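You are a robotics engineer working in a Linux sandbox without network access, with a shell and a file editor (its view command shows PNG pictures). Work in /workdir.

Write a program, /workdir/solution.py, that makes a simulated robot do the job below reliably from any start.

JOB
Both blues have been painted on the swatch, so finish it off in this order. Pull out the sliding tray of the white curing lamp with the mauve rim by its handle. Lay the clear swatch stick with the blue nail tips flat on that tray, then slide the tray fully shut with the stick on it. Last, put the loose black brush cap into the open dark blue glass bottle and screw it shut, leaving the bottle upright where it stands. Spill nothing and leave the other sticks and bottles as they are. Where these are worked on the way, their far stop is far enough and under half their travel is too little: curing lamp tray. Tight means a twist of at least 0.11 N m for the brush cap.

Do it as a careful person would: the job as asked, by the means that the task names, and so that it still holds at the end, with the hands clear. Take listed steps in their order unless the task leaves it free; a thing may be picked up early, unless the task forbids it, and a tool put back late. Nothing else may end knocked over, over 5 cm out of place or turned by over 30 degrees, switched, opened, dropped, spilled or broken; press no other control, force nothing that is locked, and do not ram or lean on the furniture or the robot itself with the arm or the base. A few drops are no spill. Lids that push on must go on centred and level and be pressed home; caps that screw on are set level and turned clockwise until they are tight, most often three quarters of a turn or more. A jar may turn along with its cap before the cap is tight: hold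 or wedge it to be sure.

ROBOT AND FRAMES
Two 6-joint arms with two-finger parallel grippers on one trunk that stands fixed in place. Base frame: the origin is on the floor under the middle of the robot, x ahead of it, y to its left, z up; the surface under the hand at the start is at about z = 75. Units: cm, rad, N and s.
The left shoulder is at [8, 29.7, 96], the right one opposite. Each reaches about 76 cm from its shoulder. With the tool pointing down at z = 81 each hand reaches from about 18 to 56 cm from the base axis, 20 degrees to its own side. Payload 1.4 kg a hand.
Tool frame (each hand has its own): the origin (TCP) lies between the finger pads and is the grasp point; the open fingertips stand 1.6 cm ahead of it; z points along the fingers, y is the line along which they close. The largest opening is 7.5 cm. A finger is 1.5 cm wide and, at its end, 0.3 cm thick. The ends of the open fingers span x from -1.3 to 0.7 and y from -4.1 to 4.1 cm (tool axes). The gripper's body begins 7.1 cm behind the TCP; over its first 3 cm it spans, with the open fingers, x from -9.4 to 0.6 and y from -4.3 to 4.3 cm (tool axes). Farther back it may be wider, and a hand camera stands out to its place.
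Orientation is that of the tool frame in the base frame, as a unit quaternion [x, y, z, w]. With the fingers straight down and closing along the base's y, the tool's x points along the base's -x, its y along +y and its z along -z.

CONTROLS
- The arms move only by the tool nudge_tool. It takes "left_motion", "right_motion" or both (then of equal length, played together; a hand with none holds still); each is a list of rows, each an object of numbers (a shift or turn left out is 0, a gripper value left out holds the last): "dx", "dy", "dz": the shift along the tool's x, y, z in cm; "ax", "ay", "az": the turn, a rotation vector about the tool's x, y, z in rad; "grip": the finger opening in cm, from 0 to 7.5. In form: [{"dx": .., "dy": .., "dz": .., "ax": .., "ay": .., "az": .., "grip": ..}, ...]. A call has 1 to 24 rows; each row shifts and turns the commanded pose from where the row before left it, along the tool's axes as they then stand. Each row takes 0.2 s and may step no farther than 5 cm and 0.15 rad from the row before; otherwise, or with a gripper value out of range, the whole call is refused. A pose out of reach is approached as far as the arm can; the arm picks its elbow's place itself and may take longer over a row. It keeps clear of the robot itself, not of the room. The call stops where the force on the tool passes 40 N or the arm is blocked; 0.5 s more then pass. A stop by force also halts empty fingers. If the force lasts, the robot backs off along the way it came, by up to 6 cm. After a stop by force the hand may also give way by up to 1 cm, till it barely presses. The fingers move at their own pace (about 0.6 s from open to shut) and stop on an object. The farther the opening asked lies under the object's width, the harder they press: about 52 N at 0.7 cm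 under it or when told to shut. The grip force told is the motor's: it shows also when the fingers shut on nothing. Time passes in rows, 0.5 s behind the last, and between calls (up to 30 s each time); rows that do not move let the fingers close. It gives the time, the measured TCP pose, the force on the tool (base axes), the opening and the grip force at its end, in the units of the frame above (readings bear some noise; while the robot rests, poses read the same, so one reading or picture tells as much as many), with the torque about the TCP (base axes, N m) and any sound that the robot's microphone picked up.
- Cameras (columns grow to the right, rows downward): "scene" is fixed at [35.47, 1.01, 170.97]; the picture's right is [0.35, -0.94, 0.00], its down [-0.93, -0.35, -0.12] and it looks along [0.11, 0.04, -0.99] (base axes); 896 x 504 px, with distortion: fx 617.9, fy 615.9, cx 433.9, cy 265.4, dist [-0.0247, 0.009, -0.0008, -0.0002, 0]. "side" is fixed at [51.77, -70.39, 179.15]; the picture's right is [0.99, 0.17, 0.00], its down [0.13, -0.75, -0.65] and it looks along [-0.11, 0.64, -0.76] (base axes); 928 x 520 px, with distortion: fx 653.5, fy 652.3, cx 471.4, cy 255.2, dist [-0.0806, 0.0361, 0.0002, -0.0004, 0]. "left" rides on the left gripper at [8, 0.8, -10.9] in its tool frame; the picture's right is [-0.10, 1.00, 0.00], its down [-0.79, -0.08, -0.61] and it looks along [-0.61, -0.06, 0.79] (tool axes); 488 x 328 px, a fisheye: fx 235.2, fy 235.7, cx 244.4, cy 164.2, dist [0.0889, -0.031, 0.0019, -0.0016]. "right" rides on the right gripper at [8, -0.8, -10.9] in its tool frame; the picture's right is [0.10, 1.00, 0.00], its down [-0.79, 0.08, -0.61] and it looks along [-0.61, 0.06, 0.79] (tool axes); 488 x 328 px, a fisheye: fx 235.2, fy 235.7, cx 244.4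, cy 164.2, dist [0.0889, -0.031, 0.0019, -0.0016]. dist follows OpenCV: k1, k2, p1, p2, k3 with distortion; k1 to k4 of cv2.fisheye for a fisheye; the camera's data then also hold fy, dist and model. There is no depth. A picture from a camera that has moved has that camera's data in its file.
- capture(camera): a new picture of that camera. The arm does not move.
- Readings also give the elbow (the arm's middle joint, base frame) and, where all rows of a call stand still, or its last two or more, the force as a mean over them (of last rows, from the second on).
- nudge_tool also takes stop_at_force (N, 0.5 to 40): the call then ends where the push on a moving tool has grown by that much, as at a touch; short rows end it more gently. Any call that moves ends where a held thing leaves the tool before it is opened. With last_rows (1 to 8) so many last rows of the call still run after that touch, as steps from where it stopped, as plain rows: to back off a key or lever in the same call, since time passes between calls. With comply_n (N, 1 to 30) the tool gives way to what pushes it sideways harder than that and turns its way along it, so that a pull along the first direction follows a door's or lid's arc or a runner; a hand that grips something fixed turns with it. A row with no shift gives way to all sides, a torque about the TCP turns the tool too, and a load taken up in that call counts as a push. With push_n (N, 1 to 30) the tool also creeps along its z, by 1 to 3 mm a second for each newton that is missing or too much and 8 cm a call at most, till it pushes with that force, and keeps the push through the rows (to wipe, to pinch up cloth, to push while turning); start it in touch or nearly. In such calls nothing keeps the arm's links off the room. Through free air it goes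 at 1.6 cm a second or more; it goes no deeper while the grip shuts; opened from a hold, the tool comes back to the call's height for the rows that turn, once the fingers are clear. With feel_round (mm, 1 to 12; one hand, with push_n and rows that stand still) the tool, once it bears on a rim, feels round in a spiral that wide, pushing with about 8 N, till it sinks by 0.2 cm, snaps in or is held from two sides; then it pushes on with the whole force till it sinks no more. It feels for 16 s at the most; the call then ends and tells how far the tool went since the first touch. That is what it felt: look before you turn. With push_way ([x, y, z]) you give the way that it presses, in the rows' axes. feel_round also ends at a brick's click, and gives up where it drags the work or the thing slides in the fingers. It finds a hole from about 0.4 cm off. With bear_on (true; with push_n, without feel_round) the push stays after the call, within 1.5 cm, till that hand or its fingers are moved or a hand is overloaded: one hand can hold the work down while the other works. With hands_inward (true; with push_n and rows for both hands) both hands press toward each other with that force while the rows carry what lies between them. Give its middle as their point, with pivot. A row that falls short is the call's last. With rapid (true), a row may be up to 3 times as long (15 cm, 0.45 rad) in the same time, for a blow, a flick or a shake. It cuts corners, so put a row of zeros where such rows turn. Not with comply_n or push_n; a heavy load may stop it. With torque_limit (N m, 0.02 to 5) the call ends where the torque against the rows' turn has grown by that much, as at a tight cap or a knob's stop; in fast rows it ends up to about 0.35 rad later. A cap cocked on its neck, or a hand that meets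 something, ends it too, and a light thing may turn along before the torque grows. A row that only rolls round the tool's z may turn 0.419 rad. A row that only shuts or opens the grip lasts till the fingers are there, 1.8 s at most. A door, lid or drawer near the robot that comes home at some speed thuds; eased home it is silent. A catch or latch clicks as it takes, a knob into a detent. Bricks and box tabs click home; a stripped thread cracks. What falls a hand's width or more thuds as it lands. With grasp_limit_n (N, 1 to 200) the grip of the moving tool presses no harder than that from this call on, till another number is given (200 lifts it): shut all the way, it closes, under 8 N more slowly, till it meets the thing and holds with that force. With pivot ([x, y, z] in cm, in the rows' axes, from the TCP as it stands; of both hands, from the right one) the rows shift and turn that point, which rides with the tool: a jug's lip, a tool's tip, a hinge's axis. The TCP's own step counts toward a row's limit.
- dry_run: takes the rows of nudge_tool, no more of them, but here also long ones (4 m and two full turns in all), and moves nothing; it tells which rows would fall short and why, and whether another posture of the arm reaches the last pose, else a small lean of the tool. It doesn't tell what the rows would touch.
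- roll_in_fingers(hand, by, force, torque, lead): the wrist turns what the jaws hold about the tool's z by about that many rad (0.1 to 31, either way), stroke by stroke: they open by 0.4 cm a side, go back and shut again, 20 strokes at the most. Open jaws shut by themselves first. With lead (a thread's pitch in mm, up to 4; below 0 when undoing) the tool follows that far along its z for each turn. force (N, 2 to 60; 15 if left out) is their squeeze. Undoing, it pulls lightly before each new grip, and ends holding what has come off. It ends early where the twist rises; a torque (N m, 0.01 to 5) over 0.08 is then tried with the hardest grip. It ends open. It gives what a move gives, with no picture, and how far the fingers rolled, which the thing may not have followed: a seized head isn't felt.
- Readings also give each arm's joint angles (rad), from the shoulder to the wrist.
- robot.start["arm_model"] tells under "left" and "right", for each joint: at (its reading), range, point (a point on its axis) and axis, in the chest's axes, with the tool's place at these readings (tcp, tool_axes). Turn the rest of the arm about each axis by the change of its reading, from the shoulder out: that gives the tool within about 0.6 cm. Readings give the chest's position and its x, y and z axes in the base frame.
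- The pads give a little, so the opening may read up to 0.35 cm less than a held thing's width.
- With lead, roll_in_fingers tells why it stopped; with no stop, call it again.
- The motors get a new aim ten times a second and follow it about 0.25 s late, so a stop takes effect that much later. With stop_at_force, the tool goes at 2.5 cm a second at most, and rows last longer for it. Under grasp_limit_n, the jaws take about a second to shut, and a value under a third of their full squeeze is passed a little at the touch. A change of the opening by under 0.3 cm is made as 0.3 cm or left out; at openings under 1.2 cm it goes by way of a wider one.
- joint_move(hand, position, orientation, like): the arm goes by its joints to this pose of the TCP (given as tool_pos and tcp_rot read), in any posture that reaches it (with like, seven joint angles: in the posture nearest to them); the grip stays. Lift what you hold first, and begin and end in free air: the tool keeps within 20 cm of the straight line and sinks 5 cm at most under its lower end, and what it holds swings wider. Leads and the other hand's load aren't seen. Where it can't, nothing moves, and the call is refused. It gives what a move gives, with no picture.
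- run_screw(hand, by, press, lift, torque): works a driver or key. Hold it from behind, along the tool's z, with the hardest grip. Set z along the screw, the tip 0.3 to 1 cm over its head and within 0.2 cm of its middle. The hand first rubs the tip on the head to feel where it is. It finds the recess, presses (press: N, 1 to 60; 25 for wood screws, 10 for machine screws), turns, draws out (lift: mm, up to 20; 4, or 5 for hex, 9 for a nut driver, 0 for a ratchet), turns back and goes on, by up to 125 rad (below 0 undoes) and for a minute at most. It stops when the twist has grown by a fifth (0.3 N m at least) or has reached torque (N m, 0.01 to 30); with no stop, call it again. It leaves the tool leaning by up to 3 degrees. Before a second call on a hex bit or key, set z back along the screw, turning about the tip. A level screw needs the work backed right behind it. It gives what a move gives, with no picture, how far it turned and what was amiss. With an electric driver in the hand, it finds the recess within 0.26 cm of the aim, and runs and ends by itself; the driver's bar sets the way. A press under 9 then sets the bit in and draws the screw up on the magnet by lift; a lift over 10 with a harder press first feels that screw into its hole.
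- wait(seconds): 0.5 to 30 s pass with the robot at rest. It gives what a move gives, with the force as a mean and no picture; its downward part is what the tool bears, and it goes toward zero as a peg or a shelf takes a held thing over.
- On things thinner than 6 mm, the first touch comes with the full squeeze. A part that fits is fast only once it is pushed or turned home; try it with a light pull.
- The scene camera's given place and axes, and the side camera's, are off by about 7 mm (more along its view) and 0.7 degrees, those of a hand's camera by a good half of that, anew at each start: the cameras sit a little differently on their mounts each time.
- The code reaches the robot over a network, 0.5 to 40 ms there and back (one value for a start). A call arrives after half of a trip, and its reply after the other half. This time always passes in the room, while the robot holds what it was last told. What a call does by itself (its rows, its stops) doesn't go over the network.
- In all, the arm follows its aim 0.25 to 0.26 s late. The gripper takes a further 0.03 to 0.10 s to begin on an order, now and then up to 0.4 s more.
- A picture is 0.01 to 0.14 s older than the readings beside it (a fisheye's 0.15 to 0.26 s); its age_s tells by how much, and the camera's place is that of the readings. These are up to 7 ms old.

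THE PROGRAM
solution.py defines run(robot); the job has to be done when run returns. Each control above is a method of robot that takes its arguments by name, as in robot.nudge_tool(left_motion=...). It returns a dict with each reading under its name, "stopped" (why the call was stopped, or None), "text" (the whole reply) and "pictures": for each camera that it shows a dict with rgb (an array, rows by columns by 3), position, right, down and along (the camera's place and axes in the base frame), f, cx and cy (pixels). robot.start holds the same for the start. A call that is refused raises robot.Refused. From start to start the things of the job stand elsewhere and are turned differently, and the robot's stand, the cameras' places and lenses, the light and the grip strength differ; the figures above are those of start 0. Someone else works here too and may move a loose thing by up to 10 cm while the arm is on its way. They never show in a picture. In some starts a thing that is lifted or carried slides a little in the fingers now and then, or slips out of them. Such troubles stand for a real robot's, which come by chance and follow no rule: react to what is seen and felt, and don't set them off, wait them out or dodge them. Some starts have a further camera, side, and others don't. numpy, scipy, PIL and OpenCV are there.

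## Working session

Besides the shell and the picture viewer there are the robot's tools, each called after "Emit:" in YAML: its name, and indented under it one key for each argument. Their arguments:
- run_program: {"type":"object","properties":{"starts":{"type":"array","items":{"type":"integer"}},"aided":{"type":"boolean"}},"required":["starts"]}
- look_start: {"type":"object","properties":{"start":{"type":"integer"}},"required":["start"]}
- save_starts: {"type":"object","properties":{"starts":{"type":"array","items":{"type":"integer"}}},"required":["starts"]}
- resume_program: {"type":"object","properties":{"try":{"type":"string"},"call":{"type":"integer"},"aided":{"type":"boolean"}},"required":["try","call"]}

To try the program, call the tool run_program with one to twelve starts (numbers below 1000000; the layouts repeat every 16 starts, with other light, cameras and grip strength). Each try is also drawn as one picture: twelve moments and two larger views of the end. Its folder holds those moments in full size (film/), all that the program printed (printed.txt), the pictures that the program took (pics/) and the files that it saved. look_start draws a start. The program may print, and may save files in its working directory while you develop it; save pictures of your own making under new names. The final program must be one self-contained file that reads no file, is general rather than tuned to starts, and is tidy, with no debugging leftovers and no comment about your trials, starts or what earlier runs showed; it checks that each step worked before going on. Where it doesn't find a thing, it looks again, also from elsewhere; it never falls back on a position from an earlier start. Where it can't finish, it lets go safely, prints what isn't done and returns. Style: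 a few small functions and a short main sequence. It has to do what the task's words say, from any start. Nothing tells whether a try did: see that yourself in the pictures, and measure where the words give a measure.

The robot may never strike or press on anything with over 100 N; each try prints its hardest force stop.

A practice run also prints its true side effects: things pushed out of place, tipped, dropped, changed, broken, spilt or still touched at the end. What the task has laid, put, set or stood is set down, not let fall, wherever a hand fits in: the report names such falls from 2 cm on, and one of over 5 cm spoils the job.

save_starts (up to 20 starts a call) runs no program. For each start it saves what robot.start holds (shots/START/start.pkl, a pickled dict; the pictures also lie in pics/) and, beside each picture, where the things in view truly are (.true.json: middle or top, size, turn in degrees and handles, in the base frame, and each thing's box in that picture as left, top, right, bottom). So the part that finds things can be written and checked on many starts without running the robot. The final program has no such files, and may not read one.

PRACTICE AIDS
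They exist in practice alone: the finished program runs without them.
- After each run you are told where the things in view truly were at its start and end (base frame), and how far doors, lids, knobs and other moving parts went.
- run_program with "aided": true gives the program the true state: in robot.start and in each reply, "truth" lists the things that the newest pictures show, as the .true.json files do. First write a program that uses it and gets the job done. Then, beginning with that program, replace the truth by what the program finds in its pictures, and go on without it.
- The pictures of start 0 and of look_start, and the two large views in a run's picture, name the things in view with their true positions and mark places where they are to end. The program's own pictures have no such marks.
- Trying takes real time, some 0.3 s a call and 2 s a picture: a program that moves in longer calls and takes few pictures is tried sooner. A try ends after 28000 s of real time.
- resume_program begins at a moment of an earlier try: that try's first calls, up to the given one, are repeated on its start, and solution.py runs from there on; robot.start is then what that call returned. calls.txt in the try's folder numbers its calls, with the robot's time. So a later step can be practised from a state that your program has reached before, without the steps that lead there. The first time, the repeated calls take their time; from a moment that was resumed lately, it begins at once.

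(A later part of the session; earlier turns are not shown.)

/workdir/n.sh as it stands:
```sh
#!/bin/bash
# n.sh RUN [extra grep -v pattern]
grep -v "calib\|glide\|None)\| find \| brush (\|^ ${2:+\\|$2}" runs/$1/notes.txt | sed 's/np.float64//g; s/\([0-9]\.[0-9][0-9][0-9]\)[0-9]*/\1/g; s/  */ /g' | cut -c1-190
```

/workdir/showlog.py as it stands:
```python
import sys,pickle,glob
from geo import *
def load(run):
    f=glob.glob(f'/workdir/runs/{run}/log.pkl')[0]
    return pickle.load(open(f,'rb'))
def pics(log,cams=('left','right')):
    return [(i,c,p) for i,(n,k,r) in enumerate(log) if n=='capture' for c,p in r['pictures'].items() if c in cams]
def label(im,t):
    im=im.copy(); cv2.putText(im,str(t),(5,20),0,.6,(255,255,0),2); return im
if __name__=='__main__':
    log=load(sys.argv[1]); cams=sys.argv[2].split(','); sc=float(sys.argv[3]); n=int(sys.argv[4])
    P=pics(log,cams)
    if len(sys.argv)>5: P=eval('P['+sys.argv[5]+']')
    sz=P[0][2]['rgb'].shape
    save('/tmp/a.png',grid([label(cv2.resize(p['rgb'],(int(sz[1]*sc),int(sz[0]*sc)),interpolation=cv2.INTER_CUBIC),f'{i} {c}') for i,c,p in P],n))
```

```bash
cd /workdir && grep -h "on bed" runs/037_start102/notes.txt | cut -c1-150 | sed 's/\([0-9]\.[0-9][0-9]\)[0-9]*/\1/g'; grep -h " yaws" runs/037_start111/notes.txt | cut -c1-40; ./n.sh 037_start111 | grep "miss\|depth\|skirt\|moved" | cut -c1-100 | head -30; python3 - <<'E'
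import sys; sys.path.insert(0,'/workdir')
from showlog import *
log=load('037_start102')
print([(i,[t['centre'] for t in log[i][2].get('truth',[]) if t['name']=='blue swatch stick'],log[i][2].get('left_tool_pos')) for i in (262,278,279,280,281,282)])
E
```

```text
262 on bed 0.87 4.96 13.14 -4.65 4.92 -48.5
690 yaws -75 [-39, -45, -51, -57, -63, -
385 miss [-0.05 -0.04 0.04] offset [-0.03 -0.08 2.13] lean -1.298
410 miss [ 0.09 -0.04 -0.05] offset [-0. -0.06 0.54] lean -1.782
420 skirt 3.977
425 skirt 3.979
430 skirt 3.987
433 depth 2.835
440 depth 0.568
451 depth 0.661
471 miss [-0.08 -0.62 -0.46] offset [-0.1 -0.61 0.06] lean -6.096
487 miss [0.11 0.39 0.22] offset [-0.01 0.38 0.76] lean 7.090
508 miss [-0.12 -0.33 -0.2 ] offset [-0.17 -0.32 0.35] lean -7.532
525 miss [0.12 0.25 0.1 ] offset [0.07 0.31 0.62] lean 7.697
541 miss [ 0.05 -0.28 -0.13] offset [ 0.02 -0.28 0.41] lean -4.972
558 miss [-0.1 0.12 0.75] offset [-0.09 0.09 1.36] lean 2.253
561 depth 0.458
565 depth 0.370
579 skirt 3.840
581 depth 2.682
597 miss [-0.07 -0.1 -0.37] offset [-0.11 -0.17 -0.01] lean 0.832
603 depth 0.788
611 depth 0.757
625 skirt 4.209
629 skirt 3.010
635 skirt 4.215
639 skirt 3.201
644 depth 4.172
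662 miss [-0.09 0.12 -0.12] offset [-0.19 0.06 0.47] lean 2.123
673 depth 0.822
688 depth 4.431
688 bottle moved [0.16 0.26]
[(262, [[54.2, 14.9, 76.4]], None), (278, [[54.2, 14.9, 76.4]], [42.71, 14.44, 76.89]), (279, [[54.2, 14.9, 76.4]], [43.53, 14.25, 77.21]), (280, [[54.2, 14.9, 76.4]], [43.7, 14.38, 76.99]), (281, [[54.2, 14.9, 76.4]], [44.21, 14.4, 77.11]), (282, [[56.4, 12.8, 76.4]], [44.53, 14.51, 77.04])]
```

```bash
cd /workdir && cat b.sh && wc -l dev/*.py && cat dev/core.py
```

```text
#!/bin/bash
cd /workdir; cat $(for p in "$@"; do echo dev/$p.py; done) dev/debug.py > solution.py; python3 -m py_compile solution.py
    90 dev/bench.py
    26 dev/cache.py
   108 dev/calib.py
    10 dev/capt.py
    12 dev/capv.py
    17 dev/cmd.py
   400 dev/core.py
    48 dev/debug.py
    30 dev/e1.py
    21 dev/e10.py
    28 dev/e11.py
    32 dev/e12.py
    17 dev/e13.py
    27 dev/e14.py
    18 dev/e2.py
    24 dev/e3.py
    25 dev/e4.py
    56 dev/e5.py
    22 dev/e6.py
     6 dev/e7.py
    18 dev/e8.py
    26 dev/e9.py
    42 dev/fit.py
    40 dev/fit2.py
    37 dev/gauge.py
    18 dev/grasp.py
    14 dev/ins.py
   238 dev/job1.py
   209 dev/job2.py
    19 dev/joints.py
    14 dev/jq.py
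    10 dev/layouts.py
    82 dev/lib0.py
    27 dev/main.py
    38 dev/mc_cap.py
    35 dev/mc_side.py
    30 dev/mc_stick.py
    39 dev/neck.py
    11 dev/neck2.py
     9 dev/off.py
    46 dev/pnp.py
     8 dev/pullforce.py
    55 dev/reg.py
    15 dev/scn.py
   126 dev/see.py
    16 dev/stiff.py
    21 dev/stiff2.py
    26 dev/survey_run.py
    31 dev/terms.py
    12 dev/tfind.py
    10 dev/tfind2.py
    10 dev/tips.py
    38 dev/tline.py
    34 dev/tline2.py
     9 dev/tline3.py
    21 dev/tq.py
     9 dev/track.py
    18 dev/troll.py
    14 dev/tsee.py
    29 dev/views.py
    13 dev/win.py
    12 dev/win2.py
  2546 total
"""Cure a swatch stick in the lamp's tray, then screw the brush cap onto its bottle."""
from collections import namedtuple
from contextlib import contextmanager
from itertools import islice, product

import cv2
import numpy as np
from scipy.optimize import least_squares
from scipy.spatial.transform import Rotation

TABLE = 75.0
ABOVE_ALL = 86.5        # nothing on the table stands this high
UP = np.array([0.0, 0.0, 1.0])
TIP = np.array([0.4, 0.0, 1.6])     # the fingers' end, in the tool frame


class Failed(Exception):
    """A step can't be finished."""


# ---------------------------------------------------------------- geometry

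def turn(vector):
    return Rotation.from_rotvec(vector).as_matrix()


def turn_of(matrix):
    return Rotation.from_matrix(matrix).as_rotvec()


def frame(place, axes=np.eye(3)):
    pose = np.eye(4)
    pose[:3, :3], pose[:3, 3] = axes, place
    return pose


def apply(pose, points):
    return np.asarray(points, float) @ pose[:3, :3].T + pose[:3, 3]


def shifted(pose, shift):
    return frame(pose[:3, 3] + shift, pose[:3, :3])


def heading(yaw):
    return np.array([np.cos(np.radians(yaw)), np.sin(np.radians(yaw)), 0.0])


def tool_pose(place, yaw=0.0, pitch=0.0, point=(0, 0, 0)):
    """The tool with its `point` at `place`, the fingers leaning from straight down toward `yaw` by `pitch` degrees."""
    axes = turn([0, 0, np.radians(yaw)]) @ turn([0, -np.radians(pitch), 0]) @ np.diag([-1.0, 1.0, -1.0])
    return frame(np.asarray(place, float) - axes @ point, axes)


def hull(opening):
    """Points all over a hand and its camera, in the tool frame."""
    end, root = opening / 2 + 0.3, opening / 2 + 2.5
    edges = [((0.4, end, 1.6), (0.3, root, -5)), ((-0.7, end, 1.6), (-8.7, root, -5)), ((0.3, root, -5), (0.6, 4.3, -10)),
             ((-9.4, 4.3, -7), (-9.4, 4.3, -12)), ((0.6, 1, -12), (12, 2.5, -9.5)), ((12, 2.5, -9.5), (12, 2.5, -14))]
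    return np.vstack([np.linspace(*edge, 12) * [1, side, 1] for edge in edges for side in (-1, 0, 1)])


def raised(pose):
    """A pose of the tool, lifted until the hand clears everything on the table."""
    return shifted(pose, UP * max(0.0, ABOVE_ALL - apply(pose, hull(7.5))[:, 2].min()))


def gap(a, b):
    """The shift and the turn, in base axes, that lead from pose a to pose b."""
    return b[:3, 3] - a[:3, 3], turn_of(b[:3, :3] @ a[:3, :3].T)


def route(poses, step=2.5):
    return [pose for a, b in zip(poses, poses[1:]) for pose in line(a, b, step)]


def line(a, b, step=2.5):
    shift, spin = gap(a, b)
    count = int(max(np.linalg.norm(shift) / step, np.linalg.norm(spin) / 0.12)) + 1
    return [frame(a[:3, 3] + shift * t, turn(spin * t) @ a[:3, :3]) for t in np.arange(1, count + 1) / count]


# ---------------------------------------------------------------- cameras

class Picture:
    """A picture with its lens. `pose` is the best known place of the camera."""

    def __init__(self, data):
        self.rgb = data["rgb"]
        self.pose = self.told = frame(data["position"], np.array([data["right"], data["down"], data["along"]]).T)
        self.focal = np.array([data["f"], data.get("fy", data["f"])])
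        self.middle = np.array([data["cx"], data["cy"]])
        self.fisheye = data.get("model") == "fisheye"
        self.dist = np.array(data.get("dist", [0.0] * 5), float)
        self.clear = np.ones(self.rgb.shape[:2], np.float32)

    def bend(self, angle):
        return angle * np.polyval([*self.dist[3::-1], 1.0], angle ** 2)

    def project(self, points):
        x, y, z = np.moveaxis((np.asarray(points) - self.pose[:3, 3]) @ self.pose[:3, :3], -1, 0)
        if self.fisheye:
            radius = np.hypot(x, y) + 1e-9
            scale = self.bend(np.minimum(np.arctan2(radius, z), 1.4)) / radius
            return np.stack([x * scale, y * scale], -1) * self.focal + self.middle
        k1, k2, p1, p2, k3 = self.dist
        x, y = (np.clip(v / np.maximum(z, 1e-3), -1.2, 1.2) for v in (x, y))
        square = x * x + y * y
        scale = 1 + square * (k1 + square * (k2 + square * k3)) + 2 * (p1 * y + p2 * x)
        return np.stack([x * scale + p2 * square, y * scale + p1 * square], -1) * self.focal + self.middle

    def rays(self, pixels):
        """Where pixels of a hand camera look, in the camera's axes."""
        flat = (pixels - self.middle) / self.focal
        radius = np.linalg.norm(flat, axis=-1, keepdims=True) + 1e-9
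        angles = np.linspace(0, 1.4, 500)
        angle = np.interp(radius, self.bend(angles), angles)
        return np.concatenate([flat / radius * np.sin(angle), np.cos(angle)], -1)

    def hit(self, rays, height):
        ways = rays @ self.pose[:3, :3].T
        return self.pose[:3, 3] + ways * (height - self.pose[2, 3]) / np.minimum(ways[..., 2:], -0.02)

    def sample(self, image, points):
        """The values of an image of this camera at a 2-d array of points in the room; 0 outside it."""
        return cv2.remap(image, self.project(points).astype(np.float32), None, cv2.INTER_LINEAR)


# ---------------------------------------------------------------- arms

class Arm:
    """One arm. Its poses are true poses: the readings, corrected by what the calibration found."""

    JOINTS = [0, 1, 3, 4, 5, 6]
    FRICTION = np.radians([0.2, 0.8, 0.48, 0.35, 0.38, 0.3])    # how far each joint trails its command
    PLAY = np.radians([0.12, 0.09, 0.08, 0, 0, 0.04])           # how far each link trails its motor
    STIFFNESS = np.array([80, 80, 80, 10, 10, 10]) * 100.0      # N cm for each rad that a joint's command leads
    SAG = np.array([0, 1.4, 0.0, 9.5, 3.0, 0]) * 1e-4           # rad for each cm of the hand's lever
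    RUN_UP = np.radians([1.5, -3, -2, 3, 1.5, 1.5])             # from a pose to one a little above it
    SPREAD = np.r_[0.005, 0.009, 0.006, [0.06] * 3, 0.2, 0.35, 0.12, 0.35, 0.35, 0.6, [0.006] * 3]    # of the errors in assume()

    def __init__(self, robot, side):
        self.robot, self.side, self.reply, self.pair = robot, side, robot.start, [self]
        model = robot.start["arm_model"][side]
        chest = frame(robot.start["chest position"], np.array(robot.start["chest axes"]).T)
        self.zero, limits, points, axes = (np.array(model[key])[self.JOINTS] for key in ("at", "range", "point", "axis"))
        self.low, self.high = limits[:, 0] + [0.06, 0.06, 0.37, 0.06, 0.06, 0.06], limits[:, 1] - 0.06
        self.points, self.axes = apply(chest, points), axes @ chest[:3, :3].T
        self.axes /= np.linalg.norm(self.axes, axis=1, keepdims=True)
        self.tool = chest @ frame(model["tcp"], turn(turn_of(np.array(model["tool_axes"]).T)))
        picture = Picture(robot.start["pictures"][side])
        self.mount, self.clear = np.linalg.inv(self.told_pose()) @ picture.told, picture.clear
        self.assume(np.zeros(15))
        self.way = np.zeros(6)          # the way that each joint last went, from -1 to 1
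        self.reset()

    def reset(self):
        """Note that the command is the measured pose."""
        self.aim = self.command = self.angles()
        self.force = self.lead = 0.0    # how hard the tool is to bear down, and the joints' lead that does it

    def assume(self, errors):
        """Take on joint offsets, the tool's miss in the first posture, and the camera's shift and turn on its mount."""
        self.offsets, miss, shift, spin = np.split(errors, [6, 9, 12])
        self.shift = miss + self.tool[:3, 3] - self.chain(self.zero + self.slack(self.zero))[0][:3, 3]
        self.camera = self.mount @ frame(shift, turn(spin))

    def read(self, name):
        return np.array(self.reply[f"{self.side}_{name}"], float)

    def angles(self):
        """The joint angles, refined by the tool's pose, which is told more finely."""
        angles = self.read("joint angles")[self.JOINTS]
        for _ in range(2):
            angles = angles + self.step(angles, self.told_pose(), 30)[0]
        return angles

    def told_pose(self):
        return frame(self.read("tool_pos"), Rotation.from_quat(self.read("tcp_rot")).as_matrix())

    def chain(self, angles):
        """The tool's pose by the arm's model, and a point on each joint's axis with that axis."""
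        pose, points, axes = np.eye(4), np.zeros((6, 3)), np.zeros((6, 3))
        for i, spin in enumerate(turn(self.axes * (angles - self.zero)[:, None])):
            points[i], axes[i] = apply(pose, self.points[i]), pose[:3, :3] @ self.axes[i]
            pose = pose @ frame(self.points[i] - spin @ self.points[i], spin)
        return pose @ self.tool, points, axes

    def slack(self, angles):
        pose, points, axes = self.chain(angles)
        lever = apply(pose, [-4, 0, -10]) - points
        return self.offsets + self.SAG * (lever[:, 0] * axes[:, 1] - lever[:, 1] * axes[:, 0])

    def true_pose(self, angles, way=0.0):
        return shifted(self.chain(angles + self.slack(angles) - self.PLAY * way)[0], self.shift)

    def pose(self):
        return self.true_pose(self.angles(), self.way)

    def step(self, angles, pose, damping):
        """A change of the model's joint angles toward a pose, and how far that pose is."""
        now, points, axes = self.chain(angles)
        weight = np.array([1, 1, 1, 20, 20, 20.0])
        miss = np.concatenate(gap(now, pose)) * weight
        slope = np.hstack([np.cross(axes, now[:3, 3] - points), axes]) * weight
        return np.linalg.solve(slope @ slope.T + damping * np.eye(6), slope @ miss), np.linalg.norm(miss)

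    def solve(self, pose, near):
        """The joint angles next to `near` that give a pose, or None."""
        angles = np.array(near)
        for _ in range(25):
            step, miss = self.step(angles + self.slack(angles), shifted(pose, -self.shift), 0.3)
            if miss < 0.01:
                return angles
            moved = np.clip(angles + step / max(1.0, np.abs(step).max() / 0.6), self.low, self.high)
            if np.abs(moved - angles).max() < 2e-5:
                break
            angles = moved
        return None

    def posture(self, pose):
        """The joint angles that give a pose with the elbow up, or None."""
        toward = pose[:3, 3] - 22 * pose[:3, 2] - self.points[0]
        swing = np.arctan2(toward[1], toward[0])
        roll = (np.arctan2(pose[1, 1], pose[0, 1]) - np.pi / 2 - swing + np.pi) % (2 * np.pi) - np.pi
        return self.solve(pose, [swing * self.axes[0, 2], 0.7, 1.4, 0.8, 1.57, np.clip(roll * self.axes[5, 2], -1.9, 1.9)])

    def trace(self, poses, near):
        """The joint angles along a path, or None where the arm can't follow it."""
        path = []
        for pose in poses:
            angles = self.solve(pose, near)
            if angles is None or np.abs(angles - near).max() > 0.5:
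                return None
            path.append(near := angles)
        return path

    def reaches(self, poses):
        """Whether the arm can go through poses with room to spare in every joint."""
        start = self.posture(poses[0])
        path = None if start is None else self.trace(route(poses), start)
        return bool(path) and np.all((path > self.low + 0.08) & (path < self.high - 0.08)) and np.min(path, axis=0)[2] > 0.65

    def rows(self, commands):
        rows, last = [], self.chain(self.command)[0]
        for command in commands:
            for pose in line(last, self.chain(command)[0], 4.5):
                step = np.linalg.inv(last) @ pose
                rows.append(dict(zip(("dx", "dy", "dz", "ax", "ay", "az"), np.r_[step[:3, 3], turn_of(step[:3, :3])].tolist())))
                last = pose
        return rows

    def nudge(self, rows, **options):
        """Play rows. True if they were neither stopped nor cut short."""
        for first in range(0, len(rows), 24):
            reply = self.robot.nudge_tool(**{f"{self.side}_motion": rows[first:first + 24]}, **options)
            short = "out of reach" in reply["text"]
            for arm in self.pair:
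                arm.reply = reply
                if reply["stopped"] or short and arm is self:
                    arm.reset()
            if reply["stopped"] or short:
                note('short' * short, reply['text'].split('out of reach')[-1][:120] * short)
                return False
        return True

    def bearing(self, angles):
        """The lead of each joint that has the tool push straight down with its force, or as hard as the arm can."""
        pose, points, axes = self.chain(angles + self.slack(angles))
        slope = np.cross(axes, pose[:3, 3] - points)
        lead = -slope[:, 2] / self.STIFFNESS
        return lead * min(self.force, 7.9 / np.linalg.norm(lead @ slope))

    def follow(self, path):
        """Move through joint angles, each command leading by its joint's friction. True if nothing stopped it."""
        commands, command = [], self.command
        for angles in path:
            way, lead = np.clip(self.way + (angles - self.aim) / 0.003, -1, 1), self.bearing(angles)
            command = command + angles - self.aim + self.FRICTION * (way - self.way) + lead - self.lead
            commands.append(command)
            self.aim, self.way, self.lead = angles, way, lead
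        rows, self.command = self.rows(commands), command
        return self.nudge(rows)

    def move(self, pose, step=2.5):
        """Go straight to a pose. True if nothing stopped it."""
        path = self.trace(line(self.true_pose(self.aim), pose, step), self.aim)
        if path is None:
            raise Failed(f"the {self.side} arm can't reach there")
        return self.follow(path)

    def swing(self, angles):
        """Go to joint angles, all joints together."""
        count = int(np.abs(angles - self.aim).max() / 0.07) + 1
        return self.follow(list(np.linspace(self.aim, angles, count + 1)[1:]))

    def above(self, pose):
        """A pose, raised over everything on the table and drawn in as far as the arm's reach asks."""
        inward = (self.points[0] - pose[:3, 3]) * [1, 1, 0]
        for share in (0, 0.04, 0.08, 0.12):
            if self.posture(high := shifted(raised(pose), share * inward)) is not None:
                return high
        raise Failed(f"the {self.side} arm can't reach there")

    def rise(self):
        """Lift the hand over everything on the table: straight up if it can, else by the shoulder."""
        pose = self.true_pose(self.aim)
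        if raised(pose)[2, 3] > pose[2, 3] + 0.1:
            try:
                self.move(self.above(pose))
            except Failed:
                self.swing(np.clip(self.aim - [0, 0.25, 0, 0, 0, 0], self.low, self.high))

    def travel(self, pose):
        """Go to a pose in free air, over everything on the table."""
        angles = self.posture(self.above(pose))
        self.rise()
        if not (self.swing(angles) and self.move(pose)):
            raise Failed(f"the {self.side} arm met something on its way")

    def park(self):
        self.travel(tool_pose([28, 42 * np.sign(self.points[0, 1]), 100]))

    def settle(self, pose):
        """Come down to a pose again and again, with all joints moving, making up each miss until the tool stands there."""
        angles = self.solve(pose, self.aim)
        if angles is None:
            raise Failed(f"the {self.side} arm can't reach there")
        for _ in range(8):
            self.follow(angles + np.outer([1, 1, 1, 0.67, 0.33, 0, 0, 0], self.RUN_UP))
            miss = gap(self.pose(), pose)[0]
            note('   settle', miss * 10)
            if np.linalg.norm(miss * [1, 1, 0.3]) < 0.07:
                break
            self.aim = self.aim + 0.8 * (self.angles() - self.aim)
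        self.aim = angles

    def lower(self, depth):
        """Go straight down in short strokes until something holds the tool back. Gives how far it got."""
        start, top = self.true_pose(self.aim), self.pose()[2, 3]
        for down in np.arange(0.5, depth, 0.5):
            self.move(shifted(start, -down * UP), 0.25)
            note('   lower', down, gap(start, self.pose())[0], self.read('force'))
            if self.pose()[2, 3] > top - down + 0.45:
                break
        return top - self.pose()[2, 3]

    def glide(self, pose, step=0.5, lag=0.9, load=None):
        """Go to a pose in short steps, making up each step's miss in the next. False if the tool is held back by `lag`.

        With `load`, the tool rests on something, and its height gives way until the upward force reads so much.
        """
        for stop in line(self.true_pose(self.aim), pose, step):
            self.aim = self.aim + 0.7 * (self.angles() - self.aim)
            if load is not None:
                stop[2, 3] = self.true_pose(self.aim)[2, 3] - np.clip(0.12 * (load - self.read("force")[2]), -0.7, 0.7)
            moved = self.move(stop)
            note('   glide', gap(self.true_pose(self.aim), self.pose())[0] * 10, self.read('force'))
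            if not moved or np.linalg.norm(gap(self.pose(), stop)[0]) > lag:
                return False
        return True

    def bear(self, force):
        """Bear down with `force` from now on. False if the tool sinks, with nothing under it."""
        top = self.pose()[2, 3]
        while self.force != force:
            self.force = np.clip(force, self.force - 2.3, self.force + 2.3)
            moved = self.follow([self.aim])
            note('   bear', gap(self.true_pose(self.aim), self.pose())[0], np.degrees(gap(self.true_pose(self.aim), self.pose())[1]), self.read('force'), self.read('wrist_torque'), gap(self.chain(self.command)[0], self.told_pose())[0])
            if not moved or self.pose()[2, 3] < top - 2.5:
                return False
        return True

    def relax(self):
        """Take back all push."""
        rows = self.rows(np.linspace(self.command, self.angles(), 5)[1:])
        self.reset()
        self.way = np.zeros(6)
        self.nudge(rows)

    def back_off(self, opening, length):
        """Let go of something that stays where it is, and draw the fingers back along themselves."""
        self.relax()
        self.grip(opening)
        self.move(self.true_pose(self.aim) @ frame([0, 0, -length]))

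    def grip(self, opening, force=200):
        """Move the fingers, pressing no harder than `force`, and give them time to get there. Gives their opening."""
        self.nudge([{"grip": opening}], grasp_limit_n=force)
        if self.read("grasp_force") < 2 and abs(self.read("opening") - opening) > 0.2:
            note('slow fingers', opening, self.read("opening"))
            self.nudge([{"grip": opening}] * 6)
        return float(self.read("opening"))

    def look(self):
        self.reply = self.robot.wait(seconds=0.7)
        picture = Picture(self.robot.capture(camera=self.side)["pictures"][self.side])
        picture.arm, picture.angles, picture.way = self, self.angles(), self.way
        picture.pose, picture.clear = self.pose() @ self.camera, self.clear
        return picture
```

```bash
cd /workdir && cat dev/bench.py dev/main.py dev/debug.py
```

```text
# ---------------------------------------------------------------- the bench

Thing = namedtuple("Thing", "name shape swing least ends width flat grips flips", defaults=[None] * 4 + [(0, 180)])
LAMP = Thing("lamp", HANDLE_SHAPE + RIM_SHAPE, 30, 0.72)
BOTTLE = Thing("bottle", BOTTLE_SHAPE, 0, 0.7)
STICK = Thing("swatch stick", STICK_SHAPE, 180, 0.6, (-6.3, 6.3), 1.2, True, (0, 3.1, -4))
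CAP = Thing("brush cap", CAP_SHAPE, 180, 0.68, (-1.85, 5.1), 1.85, False, (0, -0.8, 0.8, -1.4))
PULL, BED = 12.4, 1.2       # the tray's travel, and the height of its bed over the table


class Bench:
    """The two arms, the fixed camera, and the places of the lamp and the bottle, which the hands keep clear of."""

    def __init__(self, robot):
        self.robot = robot
        self.arms = self.right, self.left = Arm(robot, "right"), Arm(robot, "left")
        self.right.pair = self.left.pair = self.arms
        self.scene = self.lamp = self.home = self.bottle = None
        self.pulled = 0.0

    def park(self):
        for arm in self.arms:
            arm.park()

    def overview(self):
        self.park()
        picture = Picture(self.robot.capture(camera="scene")["pictures"]["scene"])
        picture.pose = self.scene.pose if self.scene else picture.told
        return picture

    def tour(self):
        pictures = []
        for arm in self.arms:
            for *place, yaw, pitch in SURVEY[arm.side]:
                arm.swing(arm.posture(tool_pose(place, yaw, pitch)))
                pictures.append(arm.look())
            arm.park()
        return pictures

    def survey(self):
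        self.scene, pictures = self.overview(), self.tour()
        if calibrate(self.arms, self.scene, pictures) < 0.5:
            raise Failed("the cameras' pictures don't fit together")
        self.lamp, self.bottle = (self.find(thing, [self.scene, *pictures]) for thing in (LAMP, BOTTLE))
        self.home = self.lamp.copy()

    def find(self, thing, pictures=()):
        """Where a thing is: from the pictures at hand, else from the fixed camera, else from a tour of the hands."""
        for look in (lambda: pictures, lambda: [self.overview()], self.tour):
            best = thing.least, None
            for picture, x, y in product(look(), (33, 60), (-18, 14)):
                if best[0] < 0.85:
                    best = max(best, locate(picture, thing.shape, [x, y, TABLE, 0], 17, thing.swing), key=lambda fit: fit[0])
            note('find', thing.name, best)
            if best[1] is not None:
                return best[1]
        raise Failed(f"the {thing.name} can't be found")

    def lying(self, thing):
        """Where a loose thing lies, on the table or on the tray."""
        place = self.find(thing)
        x, y, _ = self.from_lamp(place[:3])
        return place + [0, 0, BED * (x + self.pulled > 2.5 and abs(y) < 7.5), 0]

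    def by_lamp(self, x, y, z, yaw=0):
        """A place given in the lamp's frame, whose origin lies on the table under the shut tray's handle."""
        return np.r_[apply(stand(self.lamp), [x, y, z]), self.lamp[3] + yaw]

    def from_lamp(self, points):
        """The x, y and z of points in the lamp's frame."""
        return apply(np.linalg.inv(stand(self.lamp)), points).T

    def dragged(self):
        """How far the lamp has come along with its tray."""
        return np.clip(self.from_lamp(self.home[:3])[0], 0, 5)

    def clear(self, points):
        """Whether points keep off the robot's base, the lamp with its tray and neighbours, and the bottle."""
        x, y, z = self.from_lamp(points)
        side, off = abs(y), np.hypot(*(points[:, :2] - self.bottle[:2]).T)
        base = (points[:, 0] < 18.7) & (z > 6) & (z < 17)
        lamp = (x > np.where(side < 11.5, 2.6, -1)) & (z < 10) & ((side > 7.5) | (z > 6))
        tray = (x > -self.pulled - 1.5) & (side < 8.3) & (z < BED - 0.1)
        return not np.any(base | lamp | tray | (z < -0.1) | (off < 2.15) & (z < 4.2) | (off < 1.3) & (z < 5.8))

    def free(self, arm, poses, points):
        """Whether an arm can take points that ride on its tool through poses."""
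        return all(self.clear(apply(pose, points)) for pose in poses[:1] + route(poses, 1.5)) and arm.reaches(poses)


# ---------------------------------------------------------------- the job

def attempt(bench, step):
    """Try a step up to four times, each time from a fresh look. True if it worked."""
    for _ in range(4):
        try:
            step(bench)
            return True
        except (Failed, bench.robot.Refused) as reason:
            print(f"{step.__name__}: {reason}"); note('FAILED', step.__name__, reason); tr('failed', True)
    return False


def run(robot):
    bench = Bench(robot)
    steps = {"look over the bench": Bench.survey, "pull out the tray": open_tray, "lay the stick on the tray": lay_stick,
             "shut the tray": shut_tray, "put the cap into the bottle": seat_cap, "screw the cap tight": screw_cap}
    for name, step in list(steps.items()):
        note('STEP', name)
        if not attempt(bench, step):
            break
        del steps[name]
    attempt(bench, Bench.park)
    print("Not done: " + ", ".join(steps) if steps else "Done.")
    robot.capture(camera='scene'); tr('end')


# ---- development only
import pickle as _pickle, time as _time, traceback as _tb
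np.set_printoptions(precision=2, suppress=True, linewidth=170)
class _Spy:
    def __init__(s, robot):
        s._r = robot; s.start = robot.start; s.Refused = robot.Refused; s.log = [('start', {}, robot.start)]; s.out = open('notes.txt', 'w')
    def __getattr__(s, name):
        def call(**k):
            r = getattr(s._r, name)(**k); s.log.append((name, k, r))
            if r.get('stopped'): note('STOP', name, r['stopped'])
            for key in r:
                if key not in _KNOWN and not key.startswith(("left","right","stop")): note('KEY', key, r[key])
            return r
        return call
_spy = None
_KNOWN = ("kept","taken","stopped","text","chest axes","pictures","truth","chest position","time","arm_model")
def note(*a):
    if _spy: print(len(_spy.log) - 1, *a, file=_spy.out, flush=True)
def keep(name, value):
    if _spy: _spy.log[-1][2].setdefault('kept', {})[name] = value
def truth(name, k=0):
    for n, _, r in _spy.log[::-1]:
        T = sorted([t for t in r.get('truth', []) if t['name'] == name], key=lambda t: t.get('centre', [0])[0])
        if T and (name != 'brush cap' or T[0]['centre'][0] < 52): return T[k]
def lampstate(b,t):
    if 'truth' not in _spy.start: return
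    r=b.robot.capture(camera='scene')
    if 'truth' in r:
        try: T=truth('curing lamp tray'); note('   LAMP',t,T['now'],T['handles'],T['axis'])
        except Exception: note('   LAMP unseen')
def tr(tag,look=False):
    if 'truth' not in _spy.start: return
    if look: _spy.capture(camera='right')
    c,b=truth('brush cap'),truth('blue polish bottle')
    if c and b: note('TRUE',tag,'cap',c['centre'],c['foot_top_z'][1],c['tilt'],c['yaw'],'bottle',b['centre'],b['tilt'],b['yaw']); keep('true',(c,b))
_run = run
_look = Arm.look
def _kept_look(self):
    p = _look(self); keep('pose', p.pose); keep('tool', self.pose()); keep('state', (self.angles(), self.way, None)); return p
Arm.look = _kept_look
def run(robot):
    global _spy
    _spy = _Spy(robot)
    try: _run(_spy)
    except Exception: _tb.print_exc()
    finally: _pickle.dump(_spy.log, open('log.pkl', 'wb'))
```

```bash
cd /workdir && cat dev/job1.py
```

```text
# ---------------------------------------------------------------- taking up and laying down

def view(arm, target, height, back, yaw, pitch, aside=0):
    """The tool's pose that has its camera `height` over a target and `back` from it, with the hand turned `aside`."""
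    pose = tool_pose([0, 0, 0], yaw + aside, pitch)
    return shifted(pose, target[:3] + height * UP - back * heading(yaw) - (pose @ arm.camera)[:3, 3])


def overlook(grasp):
    """A pose over a grasp that has the thing well in the hand camera's view."""
    return raised(grasp @ frame([0, 0, 0], turn([0, max(0.0, np.arcsin(-grasp[2, 0]) - 0.35), 0])))


def spine(thing, place):
    """Points along a lying thing."""
    return apply(stand(place), slab(np.linspace(*thing.ends, 9), (0,), (0.2,)))


def grasps(bench, arm, thing, place, pitches, skews):
    """The free ways to take a lying thing by its sides, with the fingertips on the ground, the roomy and square ones first."""
    for skew, room, along, pitch, flip in product(skews, (1.6, 0.5), thing.grips, pitches, thing.flips):
        corner = TIP if pitch >= 0 else TIP - [1.1, 0, 0]
        pose = tool_pose(place[:3] + along * heading(place[3]), place[3] + flip + skew, pitch, corner)
        pose = shifted(pose, -0.4 * np.sign(pitch) * heading(place[3] + flip + skew))
        if bench.free(arm, [overlook(pose), shifted(pose, 2.5 * UP), pose], hull(thing.width + room)):
            yield pose


def carries(bench, arm, thing, place, pitches, skews, goals):
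    """The free ways to move a lying thing to one of the goals: the tool's poses to take it and to lay it."""
    for grasp in grasps(bench, arm, thing, place, pitches, skews):
        load = np.vstack([hull(thing.width + 0.5), apply(np.linalg.inv(grasp), spine(thing, place))])
        for goal in goals:
            end = stand(goal) @ np.linalg.inv(stand(place)) @ grasp
            if bench.free(arm, [end, raised(end)], hull(thing.width + 1.6)) and bench.free(arm, [*lifted(thing, grasp, end), end], load):
                yield grasp, end


def lifted(thing, grasp, end):
    """The poses over `grasp` and `end` between which a thing is carried. A flat one that stays on the table is slid."""
    step = end[2, 3] - grasp[2, 3]
    lift = 0.0 if thing.flat and abs(step) < 0.5 else 1.8
    return shifted(grasp, (max(step, 0) + lift) * UP), shifted(end, (max(-step, 0) + lift) * UP)


def approach(bench, arm, thing, plan):
    """Bring a hand over a thing, until it sees the thing where `plan` had it. Gives the plan's poses, or None."""
    place = bench.lying(thing)
    for _ in range(5):
        if not (poses := plan(place)):
            return None
        arm.grip(7.5)
        arm.travel(overlook(poses[0]))
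        score, seen = locate(arm.look(), thing.shape, place, 11)
        note('approach', thing.name, score, seen, place)
        if score > thing.least and np.linalg.norm(spine(thing, seen) - spine(thing, place), axis=1).max() < 0.6:
            return stand(seen) @ np.linalg.inv(stand(place)) @ poses[0], *poses[1:]
        place = seen if score > thing.least else bench.lying(thing)
    raise Failed(f"the {thing.name} doesn't show the same place twice")


def holds(arm, thing):
    return abs(arm.read("opening") - thing.width + 0.1) < 0.3 and arm.read("grasp_force") > 2


def take(arm, thing, grasp):
    """Set the fingertips on the ground beside a thing and close them on it. True if they hold it."""
    arm.grip(thing.width + 1.6)
    arm.move(shifted(grasp, 2.5 * UP))
    arm.glide(shifted(grasp, 0.5 * UP))
    arm.move(shifted(grasp, -0.2 * UP), 0.25)
    arm.bear(2)
    note('touch', apply(arm.pose(), TIP) - apply(grasp, TIP), arm.read('force'))
    arm.grip(thing.width - 0.33, 14)
    note('took', arm.read('opening'), arm.read('grasp_force'), apply(arm.pose(), TIP) - apply(grasp, TIP))
    return holds(arm, thing)


def let_go(arm, thing):
    """Set down what the hand still holds, open it and lift it away."""
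    if holds(arm, thing):
        arm.bear(0)
        arm.lower(6)
        note('laid', apply(arm.pose(), TIP), arm.read('force'))
    arm.grip(thing.width + 1.6)
    arm.bear(0)
    arm.move(shifted(arm.true_pose(arm.aim), 3 * UP))
    arm.rise()
    arm.grip(7.5)


def carry(arm, thing, grasp, end):
    """Take a thing at one pose and lay it down at another."""
    over_grasp, over_end = lifted(thing, grasp, end)
    try:
        if take(arm, thing, grasp):
            sliding = over_end[2, 3] < end[2, 3] + 0.5
            arm.bear(1.5 if sliding else 0)
            if arm.move(over_grasp, 1.2) and arm.move(over_end, 1.2) and holds(arm, thing) and not sliding:
                arm.glide(shifted(end, 0.6 * UP))
    finally:
        let_go(arm, thing)


def make_room(bench, arm, thing, goals):
    """Move a thing from where it can't be taken the right way to a free spot."""
    plan = lambda place: next(carries(bench, arm, thing, place, (20, 5, -10, -22, -33), (0, 20, -20), goals), None)
    poses = approach(bench, arm, thing, plan)
    if poses is None:
        raise Failed(f"the hand can't get at the {thing.name}")
    carry(arm, thing, *poses)


# ---------------------------------------------------------------- the tray and the stick

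def sight(arm, name, shape, places, reach):
    """Look at a part of the lamp from in front, at each place where it may be. Gives its place."""
    for yaw, place in product((-15, 0, -30), places):
        arm.travel(view(arm, place, 20, 15, place[3] + yaw, 34))
        score, seen = locate(arm.look(), shape, place, reach, 10)
        note('sight', name, score, seen)
        if score > 0.63:
            return seen
    raise Failed(f"the {name} can't be found")


def measure_tray(bench):
    """Look where the lamp stands and how far its tray is out. Gives the handle's place."""
    bench.lamp = sight(bench.left, "lamp's rim", RIM_SHAPE, [bench.lamp, bench.by_lamp(-6, 0, 0)], 6)
    handle = sight(bench.left, "tray's handle", HANDLE_SHAPE, [bench.by_lamp(-out, 0, 0) for out in (bench.pulled, 6, 0, 12)], 3.5)
    bench.lamp[3] = handle[3]
    bench.pulled = (bench.lamp - handle)[:3] @ heading(handle[3])
    note('pulled', bench.pulled)
    return handle


@contextmanager
def holding_lamp(bench):
    """Bear down on the lamp's top with the right hand, beside the buttons, so that the lamp stays where it is."""
    arm = bench.right
    poses = [tool_pose(bench.by_lamp(5.2 + bench.dragged(), -6.4, 9.2)[:3], yaw, 69, TIP) for yaw in (62, 55, 48, 40)]
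    pose = next((pose for pose in poses if arm.reaches([raised(pose), pose])), poses[-1])
    arm.grip(0, 10)
    try:
        arm.travel(shifted(pose, 2 * UP))
        arm.glide(pose)
        if not arm.bear(9):
            raise Failed("the lamp can't be held")
        note('hold', apply(arm.pose(), TIP), apply(arm.pose(), TIP) - apply(pose, TIP), arm.read('force'))
        yield
        note('held', apply(arm.pose(), TIP), arm.read('force'))
    finally:
        bench.left.relax()
        arm.relax()
        arm.park()
        arm.grip(7.5)


def slide_tray(bench, handle, out):
    """Take the handle by its two ends and slide the tray until it is `out` cm out, or shut and pushed home."""
    arm, way = bench.left, bench.pulled - out
    depth, force, beyond = (1.0, 6.5, -0.3) if out else (0.7, 2, max(bench.dragged(), 1))

    def at(x, z=0.0):
        return tool_pose(apply(stand(handle), [x + depth, 0, z + 0.5]), handle[3], 41, TIP)

    arm.travel(at(-4.5, 1.5))
    try:
        arm.glide(at(-2.5), lag=2)
        arm.glide(at(0))
        note('handle', arm.grip(0, 40))
        if abs(arm.read("opening") - 6.5) < 0.25:
            with holding_lamp(bench):
                arm.bear(force)
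                arm.glide(at(np.sign(way) * max(abs(way) - 1.2, 0)), 0.7, 2.5, 4.5)
                lampstate(bench, 'most')
                arm.glide(at(way + beyond), 0.3, 1.5, 4.5)
                lampstate(bench, 'all')
    finally:
        arm.grip(7.5)
        arm.move(shifted(arm.pose(), -2.5 * heading(handle[3]) + UP))


def move_tray(bench, out, least, most):
    """Slide the tray to `out`, until it is seen to stand from `least` to `most` cm out."""
    for _ in range(4):
        handle = measure_tray(bench)
        if least < bench.pulled < most:
            return
        slide_tray(bench, handle, out)
        bench.pulled = out
    raise Failed("the tray doesn't slide all the way")


def shift_stick(bench):
    goals = [np.array([x, bench.lamp[1] + 14, TABLE, yaw + flip]) for x, yaw, flip in product((36, 32), (-70, -90), (0, 180))]
    make_room(bench, bench.left, STICK._replace(grips=(*STICK.grips, 5.5, -5.5)), goals)


def open_tray(bench):
    """Pull the tray out, with the stick out of its way."""
    for _ in range(4):
        x, y, _ = bench.from_lamp(spine(STICK, bench.find(STICK)))
        if not np.any((x > -PULL - 2.5) & (abs(y) < 9.3)):
            return move_tray(bench, PULL, PULL - 1.7, PULL + 2)
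        shift_stick(bench)
    raise Failed("the stick stays in the tray's way")


def stick_plan(bench, place):
    goals = [bench.by_lamp(9.3 - bench.pulled, 0, BED, yaw + flip) for yaw in (-50, -40, -60, -30) for flip in (0, 180)]
    return next(carries(bench, bench.left, STICK, place, (35,), (0,), goals), None)


def on_tray(bench):
    """Whether the left hand's camera sees the whole stick lie on the tray's bed."""
    score, place = locate(bench.left.look(), STICK.shape, bench.by_lamp(9.3 - bench.pulled, 0, BED), 6)
    x, y, _ = bench.from_lamp(spine(STICK, place))
    note('on bed', score, (x + bench.pulled).min(), (x + bench.pulled).max(), y.min(), y.max(), place[3])
    return score > STICK.least and np.all((abs(x + bench.pulled - 10.2) < 6.6) & (abs(y) < 6.9))


def lay_stick(bench):
    for _ in range(6):
        poses = approach(bench, bench.left, STICK, lambda place: stick_plan(bench, place))
        if poses is None:
            shift_stick(bench)
            continue
        carry(bench.left, STICK, *poses)
        if on_tray(bench):
            return
    raise Failed("the stick doesn't get onto the tray")


def shut_tray(bench):
    move_tray(bench, 0, -1, 0.1)
```

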